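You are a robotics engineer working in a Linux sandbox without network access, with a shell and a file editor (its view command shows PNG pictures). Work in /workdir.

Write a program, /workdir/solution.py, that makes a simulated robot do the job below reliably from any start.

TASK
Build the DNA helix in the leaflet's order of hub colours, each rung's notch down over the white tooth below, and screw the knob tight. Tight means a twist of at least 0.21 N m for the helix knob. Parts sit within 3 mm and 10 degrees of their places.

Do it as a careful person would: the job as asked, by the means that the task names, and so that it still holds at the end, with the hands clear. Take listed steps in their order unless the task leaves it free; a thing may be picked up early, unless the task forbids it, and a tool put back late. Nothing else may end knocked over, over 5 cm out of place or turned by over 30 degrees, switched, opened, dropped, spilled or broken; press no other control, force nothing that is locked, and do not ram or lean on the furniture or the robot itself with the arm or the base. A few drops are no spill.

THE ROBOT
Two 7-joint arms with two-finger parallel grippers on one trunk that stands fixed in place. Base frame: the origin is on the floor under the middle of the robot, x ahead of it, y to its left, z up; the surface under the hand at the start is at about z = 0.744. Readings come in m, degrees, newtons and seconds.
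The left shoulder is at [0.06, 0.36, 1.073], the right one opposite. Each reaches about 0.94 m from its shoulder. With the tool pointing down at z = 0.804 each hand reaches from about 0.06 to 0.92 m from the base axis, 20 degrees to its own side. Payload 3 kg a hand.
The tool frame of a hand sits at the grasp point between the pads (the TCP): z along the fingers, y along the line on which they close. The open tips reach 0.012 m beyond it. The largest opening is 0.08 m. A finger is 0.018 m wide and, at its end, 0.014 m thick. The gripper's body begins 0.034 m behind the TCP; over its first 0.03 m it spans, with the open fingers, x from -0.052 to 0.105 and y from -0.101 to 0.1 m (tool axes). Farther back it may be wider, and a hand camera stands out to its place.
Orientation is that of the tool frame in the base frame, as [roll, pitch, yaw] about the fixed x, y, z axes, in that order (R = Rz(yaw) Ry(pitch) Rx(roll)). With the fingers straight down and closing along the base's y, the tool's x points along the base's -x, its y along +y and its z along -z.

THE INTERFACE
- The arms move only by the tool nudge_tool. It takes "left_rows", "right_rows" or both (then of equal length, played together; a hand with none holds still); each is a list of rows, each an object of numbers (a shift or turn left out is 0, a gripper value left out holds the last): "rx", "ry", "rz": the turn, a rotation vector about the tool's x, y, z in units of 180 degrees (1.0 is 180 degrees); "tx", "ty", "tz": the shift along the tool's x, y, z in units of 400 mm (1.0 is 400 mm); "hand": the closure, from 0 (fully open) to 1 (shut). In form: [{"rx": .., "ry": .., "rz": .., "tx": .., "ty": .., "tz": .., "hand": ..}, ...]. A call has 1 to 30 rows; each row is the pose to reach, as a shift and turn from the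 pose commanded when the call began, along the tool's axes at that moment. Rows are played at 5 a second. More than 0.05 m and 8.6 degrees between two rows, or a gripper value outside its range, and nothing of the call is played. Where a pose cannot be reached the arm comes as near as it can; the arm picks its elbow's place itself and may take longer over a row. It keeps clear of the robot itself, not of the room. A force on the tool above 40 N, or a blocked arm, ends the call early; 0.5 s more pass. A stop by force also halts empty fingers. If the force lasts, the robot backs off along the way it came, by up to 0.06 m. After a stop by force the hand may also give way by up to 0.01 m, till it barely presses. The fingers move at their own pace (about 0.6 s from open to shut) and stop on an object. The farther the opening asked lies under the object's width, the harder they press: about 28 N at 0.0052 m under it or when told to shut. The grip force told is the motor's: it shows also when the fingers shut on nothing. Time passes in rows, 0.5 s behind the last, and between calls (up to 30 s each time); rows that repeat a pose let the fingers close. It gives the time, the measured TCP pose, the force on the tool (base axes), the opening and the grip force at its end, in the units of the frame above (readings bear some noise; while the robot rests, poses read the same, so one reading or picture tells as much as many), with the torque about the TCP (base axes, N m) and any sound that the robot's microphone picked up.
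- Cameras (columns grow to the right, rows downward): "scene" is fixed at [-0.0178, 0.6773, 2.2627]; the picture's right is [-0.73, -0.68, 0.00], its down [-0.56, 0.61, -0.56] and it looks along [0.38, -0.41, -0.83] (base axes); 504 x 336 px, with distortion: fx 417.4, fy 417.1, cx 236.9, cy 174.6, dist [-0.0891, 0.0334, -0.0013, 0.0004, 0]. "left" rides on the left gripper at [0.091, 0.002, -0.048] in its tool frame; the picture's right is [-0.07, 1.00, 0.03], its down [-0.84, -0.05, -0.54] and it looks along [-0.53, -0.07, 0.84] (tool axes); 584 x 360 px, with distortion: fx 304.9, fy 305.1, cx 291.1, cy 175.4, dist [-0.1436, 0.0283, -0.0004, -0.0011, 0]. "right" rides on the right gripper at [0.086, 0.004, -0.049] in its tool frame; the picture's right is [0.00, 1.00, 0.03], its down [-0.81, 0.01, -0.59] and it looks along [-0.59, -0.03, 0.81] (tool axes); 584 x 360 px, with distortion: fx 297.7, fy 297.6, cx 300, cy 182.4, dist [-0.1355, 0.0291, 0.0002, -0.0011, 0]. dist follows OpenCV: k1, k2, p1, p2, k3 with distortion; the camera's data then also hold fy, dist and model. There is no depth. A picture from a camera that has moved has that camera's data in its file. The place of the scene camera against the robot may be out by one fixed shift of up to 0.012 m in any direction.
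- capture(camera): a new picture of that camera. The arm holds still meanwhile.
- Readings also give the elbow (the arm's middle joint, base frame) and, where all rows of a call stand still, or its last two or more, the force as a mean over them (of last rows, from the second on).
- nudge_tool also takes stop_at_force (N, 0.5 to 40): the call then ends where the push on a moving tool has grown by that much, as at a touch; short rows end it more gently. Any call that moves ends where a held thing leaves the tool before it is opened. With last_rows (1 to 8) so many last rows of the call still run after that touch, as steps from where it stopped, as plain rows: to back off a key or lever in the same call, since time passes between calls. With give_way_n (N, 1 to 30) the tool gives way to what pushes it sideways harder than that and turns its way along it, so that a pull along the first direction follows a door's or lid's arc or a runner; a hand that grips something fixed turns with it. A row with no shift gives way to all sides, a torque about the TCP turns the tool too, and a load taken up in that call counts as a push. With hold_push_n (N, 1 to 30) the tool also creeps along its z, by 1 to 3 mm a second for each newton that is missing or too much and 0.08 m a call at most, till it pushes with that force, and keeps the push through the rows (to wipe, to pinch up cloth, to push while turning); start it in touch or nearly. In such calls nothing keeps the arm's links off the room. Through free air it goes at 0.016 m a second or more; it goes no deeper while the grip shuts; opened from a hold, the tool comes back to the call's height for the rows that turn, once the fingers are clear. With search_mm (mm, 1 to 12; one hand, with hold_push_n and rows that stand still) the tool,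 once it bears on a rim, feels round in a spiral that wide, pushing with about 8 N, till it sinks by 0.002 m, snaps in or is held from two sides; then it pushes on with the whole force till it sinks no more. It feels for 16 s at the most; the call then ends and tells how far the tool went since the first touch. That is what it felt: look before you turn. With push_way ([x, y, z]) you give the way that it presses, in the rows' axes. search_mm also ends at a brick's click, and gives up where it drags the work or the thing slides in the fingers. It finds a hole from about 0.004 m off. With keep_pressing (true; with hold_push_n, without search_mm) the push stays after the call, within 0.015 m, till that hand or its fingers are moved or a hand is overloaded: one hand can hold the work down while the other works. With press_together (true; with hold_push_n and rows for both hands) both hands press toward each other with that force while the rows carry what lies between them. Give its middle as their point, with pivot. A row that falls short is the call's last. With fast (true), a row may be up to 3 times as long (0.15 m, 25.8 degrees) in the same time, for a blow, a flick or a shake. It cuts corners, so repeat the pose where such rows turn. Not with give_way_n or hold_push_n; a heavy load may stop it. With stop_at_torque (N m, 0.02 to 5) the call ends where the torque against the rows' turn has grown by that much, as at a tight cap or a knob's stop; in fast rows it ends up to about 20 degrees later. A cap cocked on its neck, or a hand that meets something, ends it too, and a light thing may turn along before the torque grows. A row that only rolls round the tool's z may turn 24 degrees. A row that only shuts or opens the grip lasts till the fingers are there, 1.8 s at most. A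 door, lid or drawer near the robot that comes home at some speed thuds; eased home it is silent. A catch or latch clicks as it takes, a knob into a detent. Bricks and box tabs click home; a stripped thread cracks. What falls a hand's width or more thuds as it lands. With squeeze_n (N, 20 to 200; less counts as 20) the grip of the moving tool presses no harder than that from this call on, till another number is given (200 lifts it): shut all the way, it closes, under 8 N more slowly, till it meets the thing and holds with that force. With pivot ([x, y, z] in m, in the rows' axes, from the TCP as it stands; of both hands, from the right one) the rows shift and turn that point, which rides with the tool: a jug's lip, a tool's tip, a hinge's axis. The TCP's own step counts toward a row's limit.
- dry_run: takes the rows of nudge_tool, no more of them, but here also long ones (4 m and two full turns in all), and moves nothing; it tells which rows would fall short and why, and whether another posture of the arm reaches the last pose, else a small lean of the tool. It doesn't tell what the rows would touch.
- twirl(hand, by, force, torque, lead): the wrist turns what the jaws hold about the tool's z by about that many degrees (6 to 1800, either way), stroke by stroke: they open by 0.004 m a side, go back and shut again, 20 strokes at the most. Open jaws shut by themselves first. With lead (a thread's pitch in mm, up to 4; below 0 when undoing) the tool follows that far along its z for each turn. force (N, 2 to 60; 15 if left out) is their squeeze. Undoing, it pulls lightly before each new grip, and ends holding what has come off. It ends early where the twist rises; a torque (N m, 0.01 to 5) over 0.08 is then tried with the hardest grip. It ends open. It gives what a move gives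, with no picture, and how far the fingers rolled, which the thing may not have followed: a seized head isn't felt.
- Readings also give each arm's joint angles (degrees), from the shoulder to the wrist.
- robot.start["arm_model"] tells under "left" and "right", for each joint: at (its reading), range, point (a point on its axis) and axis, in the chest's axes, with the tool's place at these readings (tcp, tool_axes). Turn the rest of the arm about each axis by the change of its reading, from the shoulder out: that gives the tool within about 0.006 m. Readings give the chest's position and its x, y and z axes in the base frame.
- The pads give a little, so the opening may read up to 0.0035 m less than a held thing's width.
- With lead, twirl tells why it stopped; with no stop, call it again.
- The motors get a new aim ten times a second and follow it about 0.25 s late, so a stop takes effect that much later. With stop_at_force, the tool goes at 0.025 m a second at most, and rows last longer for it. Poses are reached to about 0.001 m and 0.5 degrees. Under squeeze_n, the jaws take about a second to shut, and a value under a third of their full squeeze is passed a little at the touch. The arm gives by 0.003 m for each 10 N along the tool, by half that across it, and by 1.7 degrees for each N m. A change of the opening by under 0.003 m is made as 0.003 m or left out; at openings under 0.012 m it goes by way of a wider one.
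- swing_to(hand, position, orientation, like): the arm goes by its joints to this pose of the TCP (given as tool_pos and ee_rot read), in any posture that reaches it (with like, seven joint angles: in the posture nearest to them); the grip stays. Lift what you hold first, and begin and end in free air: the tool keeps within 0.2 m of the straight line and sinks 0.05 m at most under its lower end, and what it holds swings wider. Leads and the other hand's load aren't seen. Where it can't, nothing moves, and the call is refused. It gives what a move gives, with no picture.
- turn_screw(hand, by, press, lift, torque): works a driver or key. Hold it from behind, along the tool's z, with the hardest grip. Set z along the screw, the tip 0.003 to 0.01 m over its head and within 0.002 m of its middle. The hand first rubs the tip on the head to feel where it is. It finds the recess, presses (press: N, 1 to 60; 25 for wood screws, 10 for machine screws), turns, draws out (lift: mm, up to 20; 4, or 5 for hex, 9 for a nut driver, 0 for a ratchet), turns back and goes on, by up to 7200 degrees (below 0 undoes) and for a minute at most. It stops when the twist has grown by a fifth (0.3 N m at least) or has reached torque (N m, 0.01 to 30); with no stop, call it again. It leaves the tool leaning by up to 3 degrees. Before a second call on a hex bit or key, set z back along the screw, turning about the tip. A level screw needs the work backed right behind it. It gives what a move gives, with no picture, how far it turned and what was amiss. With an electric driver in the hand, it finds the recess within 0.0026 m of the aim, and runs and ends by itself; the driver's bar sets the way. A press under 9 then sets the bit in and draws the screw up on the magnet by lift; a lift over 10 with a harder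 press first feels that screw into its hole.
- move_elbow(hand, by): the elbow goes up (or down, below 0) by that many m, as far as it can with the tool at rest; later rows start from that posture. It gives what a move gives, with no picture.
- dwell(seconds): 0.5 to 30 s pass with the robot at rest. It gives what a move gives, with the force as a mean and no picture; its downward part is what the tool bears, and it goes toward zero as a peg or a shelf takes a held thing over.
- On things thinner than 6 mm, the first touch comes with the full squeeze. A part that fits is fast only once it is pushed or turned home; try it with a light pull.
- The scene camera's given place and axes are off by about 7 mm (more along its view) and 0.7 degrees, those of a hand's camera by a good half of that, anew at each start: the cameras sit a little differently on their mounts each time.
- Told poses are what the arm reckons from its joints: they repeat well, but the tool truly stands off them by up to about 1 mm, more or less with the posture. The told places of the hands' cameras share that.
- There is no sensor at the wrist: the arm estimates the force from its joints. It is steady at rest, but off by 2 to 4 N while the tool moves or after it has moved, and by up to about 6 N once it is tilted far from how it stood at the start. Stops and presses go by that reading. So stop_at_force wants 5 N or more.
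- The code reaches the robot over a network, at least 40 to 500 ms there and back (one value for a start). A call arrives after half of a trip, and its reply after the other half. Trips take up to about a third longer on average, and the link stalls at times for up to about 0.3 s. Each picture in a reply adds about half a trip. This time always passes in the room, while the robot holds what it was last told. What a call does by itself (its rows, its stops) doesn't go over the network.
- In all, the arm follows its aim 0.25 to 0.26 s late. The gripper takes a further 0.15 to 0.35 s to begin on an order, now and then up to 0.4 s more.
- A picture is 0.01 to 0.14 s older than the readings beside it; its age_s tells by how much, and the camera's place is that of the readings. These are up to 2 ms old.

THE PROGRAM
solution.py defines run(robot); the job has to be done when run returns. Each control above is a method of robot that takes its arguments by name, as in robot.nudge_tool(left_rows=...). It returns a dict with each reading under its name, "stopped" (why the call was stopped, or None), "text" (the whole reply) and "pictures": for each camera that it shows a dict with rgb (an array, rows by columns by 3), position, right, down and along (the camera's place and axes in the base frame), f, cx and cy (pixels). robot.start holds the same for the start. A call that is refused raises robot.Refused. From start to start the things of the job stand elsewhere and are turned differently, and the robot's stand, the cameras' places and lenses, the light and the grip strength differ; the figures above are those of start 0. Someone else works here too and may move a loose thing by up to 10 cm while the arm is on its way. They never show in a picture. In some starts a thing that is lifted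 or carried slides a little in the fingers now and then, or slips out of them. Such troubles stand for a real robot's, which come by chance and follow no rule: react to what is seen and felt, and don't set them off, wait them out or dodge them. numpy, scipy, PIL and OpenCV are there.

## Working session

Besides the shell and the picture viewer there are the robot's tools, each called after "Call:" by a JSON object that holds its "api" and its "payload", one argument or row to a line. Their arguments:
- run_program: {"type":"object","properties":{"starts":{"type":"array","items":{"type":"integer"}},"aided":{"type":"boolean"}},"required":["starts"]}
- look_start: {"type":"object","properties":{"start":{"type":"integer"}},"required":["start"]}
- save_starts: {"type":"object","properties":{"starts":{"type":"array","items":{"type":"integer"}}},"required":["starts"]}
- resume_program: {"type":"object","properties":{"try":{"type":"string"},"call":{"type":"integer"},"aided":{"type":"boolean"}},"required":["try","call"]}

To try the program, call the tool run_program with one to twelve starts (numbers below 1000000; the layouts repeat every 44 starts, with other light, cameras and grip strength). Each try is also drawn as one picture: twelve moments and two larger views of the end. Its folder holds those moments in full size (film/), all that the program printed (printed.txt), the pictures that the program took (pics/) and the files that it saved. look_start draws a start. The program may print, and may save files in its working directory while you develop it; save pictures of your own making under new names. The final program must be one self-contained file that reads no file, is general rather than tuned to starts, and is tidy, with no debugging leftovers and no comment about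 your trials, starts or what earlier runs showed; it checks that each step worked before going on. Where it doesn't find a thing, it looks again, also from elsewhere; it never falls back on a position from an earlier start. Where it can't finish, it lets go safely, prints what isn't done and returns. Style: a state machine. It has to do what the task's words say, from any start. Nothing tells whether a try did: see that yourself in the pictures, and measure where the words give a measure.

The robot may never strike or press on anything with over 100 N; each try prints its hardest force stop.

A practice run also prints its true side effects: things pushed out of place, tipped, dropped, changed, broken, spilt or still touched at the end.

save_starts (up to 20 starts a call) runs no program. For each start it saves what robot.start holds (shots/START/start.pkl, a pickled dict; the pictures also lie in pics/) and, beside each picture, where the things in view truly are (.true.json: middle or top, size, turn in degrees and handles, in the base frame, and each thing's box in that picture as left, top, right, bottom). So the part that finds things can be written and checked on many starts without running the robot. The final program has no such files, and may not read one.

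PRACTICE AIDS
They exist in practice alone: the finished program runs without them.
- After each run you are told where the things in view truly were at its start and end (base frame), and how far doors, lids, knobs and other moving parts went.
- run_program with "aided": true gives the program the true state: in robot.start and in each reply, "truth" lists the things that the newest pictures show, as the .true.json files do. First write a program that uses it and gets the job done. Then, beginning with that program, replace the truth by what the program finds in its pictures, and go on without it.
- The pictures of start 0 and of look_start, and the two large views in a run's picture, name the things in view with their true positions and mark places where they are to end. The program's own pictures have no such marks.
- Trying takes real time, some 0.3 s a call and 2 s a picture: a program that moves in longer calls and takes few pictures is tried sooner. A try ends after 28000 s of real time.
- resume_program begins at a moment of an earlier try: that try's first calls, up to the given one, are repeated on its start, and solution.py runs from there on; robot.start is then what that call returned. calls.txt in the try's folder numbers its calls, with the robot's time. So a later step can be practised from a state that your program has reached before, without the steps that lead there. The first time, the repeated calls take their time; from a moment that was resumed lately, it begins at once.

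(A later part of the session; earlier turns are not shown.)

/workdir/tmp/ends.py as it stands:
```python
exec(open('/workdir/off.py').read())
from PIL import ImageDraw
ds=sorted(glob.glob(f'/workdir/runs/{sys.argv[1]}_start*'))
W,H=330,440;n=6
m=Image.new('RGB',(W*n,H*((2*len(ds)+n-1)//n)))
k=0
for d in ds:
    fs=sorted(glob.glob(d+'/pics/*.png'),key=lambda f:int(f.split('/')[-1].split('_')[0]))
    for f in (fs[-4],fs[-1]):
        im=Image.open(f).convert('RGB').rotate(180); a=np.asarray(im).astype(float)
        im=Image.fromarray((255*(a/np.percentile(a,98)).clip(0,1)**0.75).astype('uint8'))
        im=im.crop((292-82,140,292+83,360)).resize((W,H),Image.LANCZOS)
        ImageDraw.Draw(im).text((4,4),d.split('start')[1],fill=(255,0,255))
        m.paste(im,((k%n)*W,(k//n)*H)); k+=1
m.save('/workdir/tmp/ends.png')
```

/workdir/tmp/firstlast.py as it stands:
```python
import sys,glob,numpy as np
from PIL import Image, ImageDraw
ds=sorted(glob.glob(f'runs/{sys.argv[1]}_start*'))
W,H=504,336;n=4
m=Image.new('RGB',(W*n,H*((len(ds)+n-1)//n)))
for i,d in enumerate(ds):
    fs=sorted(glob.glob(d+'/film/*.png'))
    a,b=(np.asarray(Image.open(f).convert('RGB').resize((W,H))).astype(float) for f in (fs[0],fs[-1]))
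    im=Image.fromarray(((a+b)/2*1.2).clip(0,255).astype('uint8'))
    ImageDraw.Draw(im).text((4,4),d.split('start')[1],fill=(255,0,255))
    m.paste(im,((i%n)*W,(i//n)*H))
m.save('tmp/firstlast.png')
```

Call:
{"api": "run_program", "payload": {
  "starts": [8055,8124,8140,8186,8232,8280,8326,8373,8420,8469,8517,8562]
}}

```text
start 8055: the program ran to its end; ended at 2196 s after 1178 calls; force stops 0; side effects: none; picture: runs/061_start8055/film.png
truly, at the start (base frame, m): helix stand middle [0.746, 0.053, 0.838], turned -11.0 degrees; helix rung middle [0.772, 0.43, 0.756], turned -120.0 degrees; helix rung middle [0.772, -0.268, 0.756], turned -63.0 degrees; helix rung middle [0.667, 0.402, 0.756], turned 98.0 degrees; helix rung middle [0.729, -0.121, 0.756], turned 129.0 degrees; helix rung middle [0.801, -0.114, 0.756], turned -76.0 degrees; helix rung middle [0.819, 0.309, 0.756], turned -82.0 degrees; helix rung middle [0.691, 0.263, 0.756], turned -100.0 degrees; helix rung middle [0.86, -0.072, 0.756], turned -84.0 degrees; helix rung middle [0.831, -0.245, 0.756], turned -68.0 degrees; helix rung middle [0.752, 0.285, 0.756], turned 92.0 degrees; helix knob middle [0.889, -0.2, 0.757], turned -85.0 degrees; left rung tray middle [0.733, 0.348, 0.75], turned -78.0 degrees; right rung tray middle [0.811, -0.174, 0.75], turned -78.0 degrees
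truly, at the end (base frame, m): helix stand middle [0.746, 0.053, 0.838], turned -11.0 degrees; helix rung middle [0.746, 0.053, 0.853], turned 169.0 degrees; helix rung middle [0.746, 0.053, 0.793], turned 26.0 degrees; helix rung middle [0.747, 0.053, 0.868], turned -154.0 degrees; helix rung middle [0.746, 0.053, 0.838], turned 134.0 degrees; helix rung middle [0.746, 0.053, 0.913], turned -47.0 degrees; helix rung middle [0.746, 0.053, 0.778], turned -10.0 degrees; helix rung middle [0.746, 0.053, 0.808], turned 62.0 degrees; helix rung middle [0.746, 0.053, 0.883], turned -118.0 degrees; helix rung middle [0.746, 0.053, 0.898], turned -83.0 degrees; helix rung middle [0.746, 0.053, 0.823], turned 97.0 degrees; helix knob middle [0.746, 0.053, 0.929], turned -125.0 degrees
The leaflet's order: red, blue, green, yellow, yellow, red, green, blue, red, yellow
FETCH: the right arm was stopped: stopped in row 5 (right hand): the held thing left the tool; the commanded pose is now the measured one
ALIGN: the red rung has slid in the fingers
FETCH: the blue rung could not be gripped where it lay
The helix is built, and the knob took a twist of 0.42 N m.

start 8124: the program ran to its end; ended at 1634 s after 835 calls; force stops 0; side effects: none; picture: runs/061_start8124/film.png
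truly, at the start (base frame, m): helix stand middle [0.712, 0.026, 0.831], turned 97.0 degrees; helix rung middle [0.656, 0.196, 0.749], turned -78.0 degrees; helix rung middle [0.745, 0.198, 0.749], turned -33.0 degrees; helix rung middle [0.861, -0.169, 0.749], turned 105.0 degrees; helix rung middle [0.777, -0.311, 0.749], turned -90.0 degrees; helix rung middle [0.701, 0.339, 0.749], turned 81.0 degrees; helix rung middle [0.571, 0.117, 0.745], turned 116.0 degrees; helix rung middle [0.611, 0.357, 0.749], turned -72.0 degrees; helix rung middle [0.788, -0.162, 0.749], turned 100.0 degrees; helix rung middle [0.724, -0.181, 0.749], turned 111.0 degrees; helix rung middle [0.713, -0.318, 0.749], turned 83.0 degrees; helix knob middle [0.853, -0.34, 0.75], turned 6.0 degrees; left rung tray middle [0.704, 0.276, 0.744], turned -81.0 degrees; helix leaflet middle [1.008, 0.065, 0.869], turned -81.0 degrees; right rung tray middle [0.79, -0.237, 0.744], turned -88.0 degrees
truly, at the end (base frame, m): helix stand middle [0.712, 0.026, 0.831], turned 97.0 degrees; helix rung middle [0.712, 0.026, 0.846], turned -85.0 degrees; helix rung middle [0.713, 0.025, 0.876], turned -13.0 degrees; helix rung middle [0.712, 0.026, 0.861], turned -49.0 degrees; helix rung middle [0.712, 0.026, 0.831], turned -121.0 degrees; helix rung middle [0.713, 0.026, 0.816], turned -157.0 degrees; helix rung middle [0.713, 0.025, 0.891], turned 23.0 degrees; helix rung middle [0.712, 0.026, 0.801], turned 167.0 degrees; helix rung middle [0.712, 0.026, 0.786], turned 131.0 degrees; helix rung middle [0.712, 0.026, 0.771], turned 95.0 degrees; helix rung middle [0.712, 0.026, 0.906], turned 59.0 degrees; helix knob middle [0.712, 0.026, 0.922], turned -41.0 degrees
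The leaflet's order: red, blue, green, yellow, yellow, red, green, blue, red, yellow
The helix is built, and the knob took a twist of 0.33 N m.

start 8140: the program ran to its end; ended at 2228 s after 1288 calls; force stops 0; side effects: none; picture: runs/061_start8140/film.png
truly, at the start (base frame, m): helix stand middle [0.72, -0.011, 0.839], turned 179.0 degrees; helix rung middle [0.759, 0.31, 0.757], turned -127.0 degrees; helix rung middle [0.78, 0.148, 0.757], turned 84.0 degrees; helix rung middle [0.723, -0.219, 0.757], turned 80.0 degrees; helix rung middle [0.668, -0.359, 0.757], turned -102.0 degrees; helix rung middle [0.764, -0.374, 0.757], turned 166.0 degrees; helix rung middle [0.646, -0.232, 0.757], turned -88.0 degrees; helix rung middle [0.716, 0.156, 0.757], turned 96.0 degrees; helix rung middle [0.797, -0.214, 0.757], turned -73.0 degrees; helix rung middle [0.679, 0.334, 0.757], turned 64.0 degrees; helix rung middle [0.65, 0.173, 0.757], turned -78.0 degrees; helix knob middle [0.855, -0.217, 0.754], turned 174.0 degrees; right rung tray middle [0.73, -0.286, 0.752], turned -83.0 degrees; left rung tray middle [0.735, 0.228, 0.752], turned -105.0 degrees
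truly, at the end (base frame, m): helix stand middle [0.722, -0.002, 0.839], turned 168.0 degrees; helix rung middle [0.721, -0.002, 0.899], turned 98.0 degrees; helix rung middle [0.721, -0.002, 0.794], turned -155.0 degrees; helix rung middle [0.721, -0.003, 0.869], turned 25.0 degrees; helix rung middle [0.721, -0.003, 0.839], turned -47.0 degrees; helix rung middle [0.722, -0.002, 0.914], turned 134.0 degrees; helix rung middle [0.721, -0.003, 0.854], turned -11.0 degrees; helix rung middle [0.721, -0.003, 0.809], turned -119.0 degrees; helix rung middle [0.721, -0.002, 0.884], turned 62.0 degrees; helix rung middle [0.721, -0.002, 0.779], turned 169.0 degrees; helix rung middle [0.721, -0.003, 0.824], turned -84.0 degrees; helix knob middle [0.722, -0.002, 0.93], turned 138.0 degrees
The leaflet's order: red, blue, green, yellow, yellow, red, green, blue, red, yellow
ALIGN: the stand is not where it was
FETCH: the left arm was stopped: stopped in row 4 (left hand): the held thing left the tool; the commanded pose is now the measured one
ALIGN: the stand is not where it was
ALIGN: the knob has slid in the fingers
The helix is built, and the knob took a twist of 0.31 N m.

start 8186: the program ran to its end; ended at 2102 s after 970 calls; force stops 0; side effects: none; picture: runs/061_start8186/film.png
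truly, at the start (base frame, m): helix stand middle [0.649, -0.043, 0.835], turned 25.0 degrees; helix rung middle [0.711, -0.216, 0.753], turned 108.0 degrees; helix rung middle [0.789, -0.219, 0.753], turned 125.0 degrees; helix rung middle [0.741, -0.359, 0.753], turned 97.0 degrees; helix rung middle [0.858, -0.206, 0.753], turned -67.0 degrees; helix rung middle [0.776, 0.193, 0.753], turned 112.0 degrees; helix rung middle [0.8, -0.372, 0.753], turned 97.0 degrees; helix rung middle [0.63, 0.142, 0.753], turned -71.0 degrees; helix rung middle [0.663, 0.302, 0.753], turned -58.0 degrees; helix rung middle [0.591, 0.29, 0.753], turned -67.0 degrees; helix rung middle [0.695, 0.175, 0.753], turned -57.0 degrees; helix knob middle [0.866, -0.299, 0.754], turned 7.0 degrees; left rung tray middle [0.679, 0.221, 0.748], turned -71.0 degrees; right rung tray middle [0.8, -0.281, 0.748], turned -80.0 degrees
truly, at the end (base frame, m): helix stand middle [0.648, -0.041, 0.835], turned 22.0 degrees; helix rung middle [0.649, -0.041, 0.85], turned -158.0 degrees; helix rung middle [0.649, -0.041, 0.88], turned -86.0 degrees; helix rung middle [0.648, -0.04, 0.805], turned 94.0 degrees; helix rung middle [0.648, -0.041, 0.82], turned 130.0 degrees; helix rung middle [0.649, -0.041, 0.835], turned 166.0 degrees; helix rung middle [0.648, -0.041, 0.895], turned -50.0 degrees; helix rung middle [0.648, -0.041, 0.865], turned -122.0 degrees; helix rung middle [0.648, -0.041, 0.79], turned 58.0 degrees; helix rung middle [0.648, -0.04, 0.775], turned 22.0 degrees; helix rung middle [0.649, -0.041, 0.91], turned -14.0 degrees; helix knob middle [0.648, -0.041, 0.926], turned -61.0 degrees
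The leaflet's order: red, blue, green, yellow, yellow, red, green, blue, red, yellow
FETCH: the yellow rung did not come into the hand
The helix is built, and the knob took a twist of 0.32 N m.

start 8232: the program ran to its end; ended at 2565 s after 1264 calls; force stops 0; side effects: none; picture: runs/061_start8232/film.png
truly, at the start (base frame, m): helix stand middle [0.698, -0.042, 0.845], turned 168.0 degrees; helix rung middle [0.823, -0.344, 0.763], turned -57.0 degrees; helix rung middle [0.846, 0.203, 0.763], turned 95.0 degrees; helix rung middle [0.885, -0.195, 0.763], turned 111.0 degrees; helix rung middle [0.758, -0.345, 0.763], turned 108.0 degrees; helix rung middle [0.776, 0.161, 0.763], turned 89.0 degrees; helix rung middle [0.739, -0.218, 0.763], turned 124.0 degrees; helix rung middle [0.712, 0.155, 0.763], turned 99.0 degrees; helix rung middle [0.771, 0.318, 0.763], turned -178.0 degrees; helix rung middle [0.662, 0.276, 0.763], turned 114.0 degrees; helix rung middle [0.812, -0.19, 0.763], turned -90.0 degrees; helix knob middle [0.891, -0.352, 0.764], turned 85.0 degrees; left rung tray middle [0.763, 0.227, 0.757], turned -72.0 degrees; right rung tray middle [0.817, -0.282, 0.757], turned -82.0 degrees
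truly, at the end (base frame, m): helix stand middle [0.697, -0.042, 0.845], turned 165.0 degrees; helix rung middle [0.697, -0.041, 0.86], turned -15.0 degrees; helix rung middle [0.697, -0.041, 0.89], turned 57.0 degrees; helix rung middle [0.697, -0.042, 0.875], turned 21.0 degrees; helix rung middle [0.697, -0.042, 0.845], turned -51.0 degrees; helix rung middle [0.697, -0.042, 0.92], turned 128.0 degrees; helix rung middle [0.697, -0.041, 0.905], turned 93.0 degrees; helix rung middle [0.697, -0.041, 0.815], turned -123.0 degrees; helix rung middle [0.697, -0.042, 0.8], turned -159.0 degrees; helix rung middle [0.697, -0.042, 0.785], turned 162.0 degrees; helix rung middle [0.697, -0.041, 0.83], turned -87.0 degrees; helix knob middle [0.697, -0.042, 0.936], turned -173.0 degrees
The leaflet's order: red, blue, green, yellow, yellow, red, green, blue, red, yellow
FETCH: the right arm was stopped: stopped in row 6 (right hand): the held thing left the tool; the commanded pose is now the measured one
ALIGN: the yellow rung has slid in the fingers
FETCH: the green rung could not be gripped where it lay
FETCH: the left arm was stopped: stopped in row 22 (left hand): the held thing left the tool; the commanded pose is now the measured one
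FETCH: the right arm was stopped: stopped in row 5 (right hand): the held thing left the tool; the commanded pose is now the measured one
FETCH: the left arm was stopped: stopped in row 8 (left hand): the held thing left the tool; the commanded pose is now the measured one
The helix is built, and the knob took a twist of 0.46 N m.

start 8280: the program ran to its end; ended at 5488 s after 2833 calls; force stops 0; side effects: none; picture: runs/061_start8280/film.png
truly, at the start (base frame, m): helix stand middle [0.655, -0.095, 0.833], turned 154.0 degrees; helix rung middle [0.571, -0.421, 0.751], turned -92.0 degrees; helix rung middle [0.65, 0.11, 0.751], turned -106.0 degrees; helix rung middle [0.718, 0.089, 0.751], turned 85.0 degrees; helix rung middle [0.583, 0.258, 0.751], turned -96.0 degrees; helix rung middle [0.58, 0.118, 0.751], turned -114.0 degrees; helix rung middle [0.586, -0.265, 0.751], turned -79.0 degrees; helix rung middle [0.646, -0.278, 0.751], turned 109.0 degrees; helix rung middle [0.677, -0.412, 0.751], turned -27.0 degrees; helix rung middle [0.666, 0.27, 0.751], turned 71.0 degrees; helix rung middle [0.727, -0.288, 0.751], turned 96.0 degrees; helix knob middle [0.798, -0.298, 0.748], turned 59.0 degrees; left rung tray middle [0.651, 0.18, 0.746], turned -100.0 degrees; right rung tray middle [0.656, -0.344, 0.746], turned -92.0 degrees; helix leaflet middle [0.927, -0.007, 0.87], turned -86.0 degrees
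truly, at the end (base frame, m): helix stand middle [0.606, -0.079, 0.833], turned 104.0 degrees; helix rung middle [0.606, -0.079, 0.848], turned -78.0 degrees; helix rung middle [0.606, -0.079, 0.788], turned 133.0 degrees; helix rung middle [0.606, -0.079, 0.863], turned -36.0 degrees; helix rung middle [0.606, -0.08, 0.833], turned -121.0 degrees; helix rung middle [0.605, -0.079, 0.818], turned -162.0 degrees; helix rung middle [0.606, -0.079, 0.893], turned 44.0 degrees; helix rung middle [0.605, -0.079, 0.803], turned 164.0 degrees; helix rung middle [0.605, -0.079, 0.878], turned 6.0 degrees; helix rung middle [0.606, -0.079, 0.773], turned 104.0 degrees; helix rung middle [0.606, -0.079, 0.908], turned 81.0 degrees; helix knob middle [0.606, -0.079, 0.924], turned -103.0 degrees; right rung tray middle [0.643, -0.292, 0.754], turned -82.0 degrees
The leaflet's order: red, blue, green, yellow, yellow, red, green, blue, red, yellow
FETCH: the red rung did not come into the hand
FETCH: the red rung did not come into the hand
FETCH: the blue rung did not come into the hand
FETCH: the green rung did not come into the hand
FETCH: the yellow rung did not come into the hand
FETCH: the yellow rung did not come into the hand
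FETCH: the yellow rung did not come into the hand
FETCH: the yellow rung did not come into the hand
FETCH: the yellow rung did not come into the hand
FETCH: the yellow rung did not come into the hand
FETCH: the yellow rung did not come into the hand
FETCH: the yellow rung did not come into the hand
FETCH: the yellow rung did not come into the hand
FETCH: the yellow rung did not come into the hand
FETCH: the red rung did not come into the hand
FETCH: the red rung did not come into the hand
FETCH: the green rung did not come into the hand
FETCH: the blue rung did not come into the hand
FETCH: the yellow rung did not come into the hand
FETCH: the knob did not come into the hand
FETCH: the knob did not come into the hand
FETCH: the knob did not come into the hand
ALIGN: the knob has slid in the fingers
The helix is built, and the knob took a twist of 0.34 N m.

start 8326: the program ran to its end; ended at 1684 s after 884 calls; force stops 0; side effects: none; picture: runs/061_start8326/film.png
truly, at the start (base frame, m): helix stand middle [0.599, -0.137, 0.836], turned -86.0 degrees; helix rung middle [0.737, -0.331, 0.754], turned 90.0 degrees; helix rung middle [0.64, 0.06, 0.754], turned 62.0 degrees; helix rung middle [0.665, -0.302, 0.754], turned 107.0 degrees; helix rung middle [0.759, -0.004, 0.754], turned -103.0 degrees; helix rung middle [0.76, 0.165, 0.754], turned -154.0 degrees; helix rung middle [0.64, -0.487, 0.754], turned 79.0 degrees; helix rung middle [0.589, -0.331, 0.754], turned 98.0 degrees; helix rung middle [0.59, -0.467, 0.754], turned -107.0 degrees; helix rung middle [0.678, 0.192, 0.754], turned 72.0 degrees; helix rung middle [0.698, 0.035, 0.754], turned 57.0 degrees; helix knob middle [0.733, -0.501, 0.755], turned 57.0 degrees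; right rung tray middle [0.661, -0.395, 0.749], turned -93.0 degrees; left rung tray middle [0.726, 0.095, 0.749], turned -109.0 degrees
truly, at the end (base frame, m): helix stand middle [0.599, -0.136, 0.836], turned -87.0 degrees; helix rung middle [0.599, -0.136, 0.776], turned -86.0 degrees; helix rung middle [0.599, -0.136, 0.881], turned 165.0 degrees; helix rung middle [0.598, -0.135, 0.866], turned 129.0 degrees; helix rung middle [0.599, -0.135, 0.821], turned 21.0 degrees; helix rung middle [0.599, -0.136, 0.911], turned -124.0 degrees; helix rung middle [0.599, -0.136, 0.851], turned 92.0 degrees; helix rung middle [0.599, -0.135, 0.806], turned -15.0 degrees; helix rung middle [0.599, -0.135, 0.791], turned -50.0 degrees; helix rung middle [0.599, -0.135, 0.896], turned -159.0 degrees; helix rung middle [0.599, -0.136, 0.836], turned 57.0 degrees; helix knob middle [0.599, -0.136, 0.927], turned 28.0 degrees; right rung tray middle [0.661, -0.395, 0.749], turned -93.0 degrees
The leaflet's order: red, blue, green, yellow, yellow, red, green, blue, red, yellow
FETCH: the green rung did not come into the hand
The helix is built, and the knob took a twist of 0.35 N m.

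start 8373: the program ran to its end; ended at 2064 s after 1119 calls; force stops 0; side effects: none; picture: runs/061_start8373/film.png
truly, at the start (base frame, m): helix stand middle [0.754, -0.077, 0.826], turned -66.0 degrees; helix rung middle [0.656, 0.117, 0.744], turned 82.0 degrees; helix rung middle [0.88, -0.267, 0.744], turned -75.0 degrees; helix rung middle [0.719, -0.403, 0.744], turned 98.0 degrees; helix rung middle [0.781, -0.261, 0.744], turned 86.0 degrees; helix rung middle [0.67, 0.247, 0.744], turned -96.0 degrees; helix rung middle [0.789, -0.415, 0.744], turned 114.0 degrees; helix rung middle [0.798, 0.113, 0.744], turned -115.0 degrees; helix rung middle [0.739, 0.115, 0.744], turned 71.0 degrees; helix rung middle [0.735, 0.253, 0.744], turned -80.0 degrees; helix rung middle [0.722, -0.255, 0.744], turned 85.0 degrees; helix knob middle [0.891, -0.439, 0.745], turned 135.0 degrees; left rung tray middle [0.742, 0.19, 0.738], turned -92.0 degrees; right rung tray middle [0.802, -0.327, 0.738], turned -88.0 degrees
truly, at the end (base frame, m): helix stand middle [0.754, -0.077, 0.826], turned -66.0 degrees; helix rung middle [0.754, -0.077, 0.886], turned -137.0 degrees; helix rung middle [0.754, -0.077, 0.871], turned -172.0 degrees; helix rung middle [0.754, -0.077, 0.856], turned 151.0 degrees; helix rung middle [0.754, -0.077, 0.901], turned -101.0 degrees; helix rung middle [0.754, -0.077, 0.811], turned 43.0 degrees; helix rung middle [0.754, -0.077, 0.841], turned 115.0 degrees; helix rung middle [0.754, -0.077, 0.796], turned 8.0 degrees; helix rung middle [0.754, -0.077, 0.781], turned -29.0 degrees; helix rung middle [0.754, -0.077, 0.766], turned -65.0 degrees; helix rung middle [0.754, -0.078, 0.826], turned 80.0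 degrees; helix knob middle [0.754, -0.077, 0.917], turned -6.0 degrees
The leaflet's order: red, blue, green, yellow, yellow, red, green, blue, red, yellow
FETCH: the blue rung did not come into the hand
FETCH: the right arm was stopped: stopped in row 7 (right hand): the held thing left the tool; the commanded pose is now the measured one
ALIGN: the yellow rung has slid in the fingers
The helix is built, and the knob took a twist of 0.35 N m.

start 8420: the program ran to its end; ended at 2089 s after 1136 calls; force stops 0; side effects: none; picture: runs/061_start8420/film.png
truly, at the start (base frame, m): helix stand middle [0.735, -0.246, 0.838], turned 76.0 degrees; helix rung middle [0.708, -0.44, 0.756], turned -120.0 degrees; helix rung middle [0.829, -0.049, 0.756], turned 68.0 degrees; helix rung middle [0.767, -0.606, 0.756], turned 9.0 degrees; helix rung middle [0.669, -0.044, 0.756], turned -92.0 degrees; helix rung middle [0.737, -0.046, 0.756], turned -96.0 degrees; helix rung middle [0.816, 0.103, 0.756], turned 169.0 degrees; helix rung middle [0.782, -0.417, 0.756], turned 95.0 degrees; helix rung middle [0.622, -0.458, 0.756], turned 106.0 degrees; helix rung middle [0.709, 0.086, 0.756], turned 69.0 degrees; helix rung middle [0.675, -0.575, 0.756], turned -128.0 degrees; helix knob middle [0.765, -0.514, 0.757], turned -112.0 degrees; left rung tray middle [0.763, 0.011, 0.75], turned -97.0 degrees; crayons middle [0.406, -1.029, 0.751], turned 10.0 degrees
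truly, at the end (base frame, m): helix stand middle [0.782, -0.243, 0.838], turned 73.0 degrees; helix rung middle [0.782, -0.243, 0.853], turned -106.0 degrees; helix rung middle [0.783, -0.243, 0.793], turned 109.0 degrees; helix rung middle [0.782, -0.243, 0.808], turned 145.0 degrees; helix rung middle [0.782, -0.243, 0.913], turned 36.0 degrees; helix rung middle [0.782, -0.243, 0.838], turned -142.0 degrees; helix rung middle [0.782, -0.243, 0.898], turned 1.0 degrees; helix rung middle [0.782, -0.243, 0.868], turned -71.0 degrees; helix rung middle [0.782, -0.243, 0.883], turned -35.0 degrees; helix rung middle [0.782, -0.243, 0.778], turned 75.0 degrees; helix rung middle [0.782, -0.243, 0.823], turned -179.0 degrees; helix knob middle [0.782, -0.243, 0.929], turned -141.0 degrees
The leaflet's order: red, blue, green, yellow, yellow, red, green, blue, red, yellow
MEASURE_STAND: the stand is not where it was
THREAD: the green rung has slid in the fingers
The helix is built, and the knob took a twist of 0.30 N m.

start 8469: the program ran to its end; ended at 1900 s after 1071 calls; force stops 0; side effects: none; picture: runs/061_start8469/film.png
truly, at the start (base frame, m): helix stand middle [0.626, -0.004, 0.836], turned -30.0 degrees; helix rung middle [0.667, -0.224, 0.754], turned 86.0 degrees; helix rung middle [0.751, -0.209, 0.754], turned -90.0 degrees; helix rung middle [0.716, 0.32, 0.754], turned -130.0 degrees; helix rung middle [0.635, 0.143, 0.754], turned -76.0 degrees; helix rung middle [0.608, -0.252, 0.754], turned 76.0 degrees; helix rung middle [0.779, 0.147, 0.754], turned 85.0 degrees; helix rung middle [0.631, 0.291, 0.754], turned -76.0 degrees; helix rung middle [0.713, 0.136, 0.754], turned 95.0 degrees; helix rung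 middle [0.697, -0.349, 0.754], turned -46.0 degrees; helix rung middle [0.637, -0.39, 0.754], turned -64.0 degrees; helix knob middle [0.826, -0.294, 0.751], turned 175.0 degrees; right rung tray middle [0.688, -0.293, 0.748], turned -80.0 degrees; left rung tray middle [0.701, 0.23, 0.748], turned -91.0 degrees; helix leaflet middle [0.93, 0.091, 0.873], turned -91.0 degrees
truly, at the end (base frame, m): helix stand middle [0.625, -0.004, 0.836], turned -30.0 degrees; helix rung middle [0.626, -0.004, 0.776], turned -30.0 degrees; helix rung middle [0.626, -0.004, 0.791], turned 5.0 degrees; helix rung middle [0.626, -0.004, 0.806], turned 42.0 degrees; helix rung middle [0.626, -0.004, 0.821], turned 77.0 degrees; helix rung middle [0.625, -0.004, 0.835], turned 113.0 degrees; helix rung middle [0.626, -0.004, 0.895], turned -102.0 degrees; helix rung middle [0.626, -0.004, 0.865], turned -175.0 degrees; helix rung middle [0.626, -0.004, 0.88], turned -139.0 degrees; helix rung middle [0.626, -0.004, 0.85], turned 149.0 degrees; helix rung middle [0.626, -0.004, 0.91], turned -67.0 degrees; helix knob middle [0.625, -0.004, 0.926], turned -174.0 degrees
The leaflet's order: red, blue, green, yellow, yellow, red, green, blue, red, yellow
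FETCH: the yellow rung did not come into the hand
FETCH: the right arm was stopped: stopped in row 5 (right hand): the held thing left the tool; the commanded pose is now the measured one
The helix is built, and the knob took a twist of 0.34 N m.

start 8517: the program ran to its end; ended at 1985 s after 1139 calls; force stops 0; side effects: none; picture: runs/061_start8517/film.png
truly, at the start (base frame, m): helix stand middle [0.683, -0.043, 0.844], turned 119.0 degrees; helix rung middle [0.783, -0.184, 0.762], turned 102.0 degrees; helix rung middle [0.701, -0.193, 0.762], turned 111.0 degrees; helix rung middle [0.844, -0.33, 0.762], turned 122.0 degrees; helix rung middle [0.775, -0.331, 0.762], turned 134.0 degrees; helix rung middle [0.727, 0.317, 0.762], turned -132.0 degrees; helix rung middle [0.734, 0.169, 0.762], turned -67.0 degrees; helix rung middle [0.793, 0.182, 0.762], turned -75.0 degrees; helix rung middle [0.842, -0.128, 0.762], turned -67.0 degrees; helix rung middle [0.643, 0.147, 0.762], turned -78.0 degrees; helix rung middle [0.648, 0.319, 0.762], turned -125.0 degrees; helix knob middle [0.911, -0.275, 0.763], turned 30.0 degrees; left rung tray middle [0.717, 0.24, 0.757], turned -85.0 degrees; right rung tray middle [0.808, -0.245, 0.757], turned -67.0 degrees; helix leaflet middle [0.988, 0.144, 0.881], turned -74.0 degrees
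truly, at the end (base frame, m): helix stand middle [0.684, -0.043, 0.844], turned 120.0 degrees; helix rung middle [0.684, -0.043, 0.784], turned 121.0 degrees; helix rung middle [0.684, -0.044, 0.889], turned 13.0 degrees; helix rung middle [0.684, -0.044, 0.874], turned -23.0 degrees; helix rung middle [0.684, -0.044, 0.919], turned 84.0 degrees; helix rung middle [0.684, -0.044, 0.844], turned -95.0 degrees; helix rung middle [0.684, -0.043, 0.859], turned -59.0 degrees; helix rung middle [0.684, -0.043, 0.814], turned -167.0 degrees; helix rung middle [0.684, -0.043, 0.799], turned 157.0 degrees; helix rung middle [0.684, -0.043, 0.904], turned 49.0 degrees; helix rung middle [0.684, -0.043, 0.829], turned -130.0 degrees; helix knob middle [0.684, -0.043, 0.935], turned 22.0 degrees
The leaflet's order: red, blue, green, yellow, yellow, red, green, blue, red, yellow
FETCH: the left arm was stopped: stopped in row 5 (left hand): the held thing left the tool; the commanded pose is now the measured one
FETCH: the left arm was stopped: stopped in row 7 (left hand): the held thing left the tool; the commanded pose is now the measured one
FETCH: the left arm was stopped: stopped in row 5 (left hand): the held thing left the tool; the commanded pose is now the measured one
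FETCH: the right arm was stopped: stopped in row 8 (right hand): the held thing left the tool; the commanded pose is now the measured one
The helix is built, and the knob took a twist of 0.32 N m.

start 8562: the program ran to its end; ended at 2203 s after 1241 calls; force stops 0; side effects: none; picture: runs/061_start8562/film.png
truly, at the start (base frame, m): helix stand middle [0.644, -0.06, 0.839], turned 93.0 degrees; helix rung middle [0.702, 0.279, 0.757], turned -113.0 degrees; helix rung middle [0.674, 0.136, 0.757], turned 59.0 degrees; helix rung middle [0.609, -0.285, 0.757], turned -53.0 degrees; helix rung middle [0.741, -0.289, 0.757], turned 102.0 degrees; helix rung middle [0.709, -0.411, 0.757], turned -84.0 degrees; helix rung middle [0.775, 0.237, 0.757], turned -113.0 degrees; helix rung middle [0.677, -0.28, 0.757], turned 106.0 degrees; helix rung middle [0.802, 0.097, 0.757], turned 67.0 degrees; helix rung middle [0.635, -0.457, 0.757], turned -87.0 degrees; helix rung middle [0.728, 0.114, 0.757], turned -131.0 degrees; helix knob middle [0.83, -0.311, 0.754], turned -1.0 degrees; left rung tray middle [0.751, 0.178, 0.751], turned -104.0 degrees; right rung tray middle [0.692, -0.354, 0.751], turned -78.0 degrees
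truly, at the end (base frame, m): helix stand middle [0.644, -0.059, 0.839], turned 92.0 degrees; helix rung middle [0.644, -0.059, 0.779], turned 89.0 degrees; helix rung middle [0.644, -0.059, 0.884], turned -19.0 degrees; helix rung middle [0.644, -0.059, 0.809], turned 161.0 degrees; helix rung middle [0.644, -0.059, 0.839], turned -127.0 degrees; helix rung middle [0.644, -0.059, 0.914], turned 53.0 degrees; helix rung middle [0.643, -0.059, 0.854], turned -91.0 degrees; helix rung middle [0.644, -0.059, 0.869], turned -56.0 degrees; helix rung middle [0.644, -0.059, 0.794], turned 125.0 degrees; helix rung middle [0.644, -0.059, 0.899], turned 16.0 degrees; helix rung middle [0.644, -0.059, 0.824], turned -163.0 degrees; helix knob middle [0.644, -0.059, 0.93], turned -50.0 degrees
The leaflet's order: red, blue, green, yellow, yellow, red, green, blue, red, yellow
FETCH: the left arm was stopped: stopped in row 8 (left hand): the held thing left the tool; the commanded pose is now the measured one
ALIGN: the green rung has slid in the fingers
ALIGN: the red rung has slid in the fingers
FETCH: the right arm does not get to [ 0.708 -0.38   1.073]
The helix is built, and the knob took a twist of 0.30 N m.
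```

```bash
cd /workdir && python3 tmp/firstlast.py 061 && python3 tmp/ends.py 061
```

```text
(no output)
```

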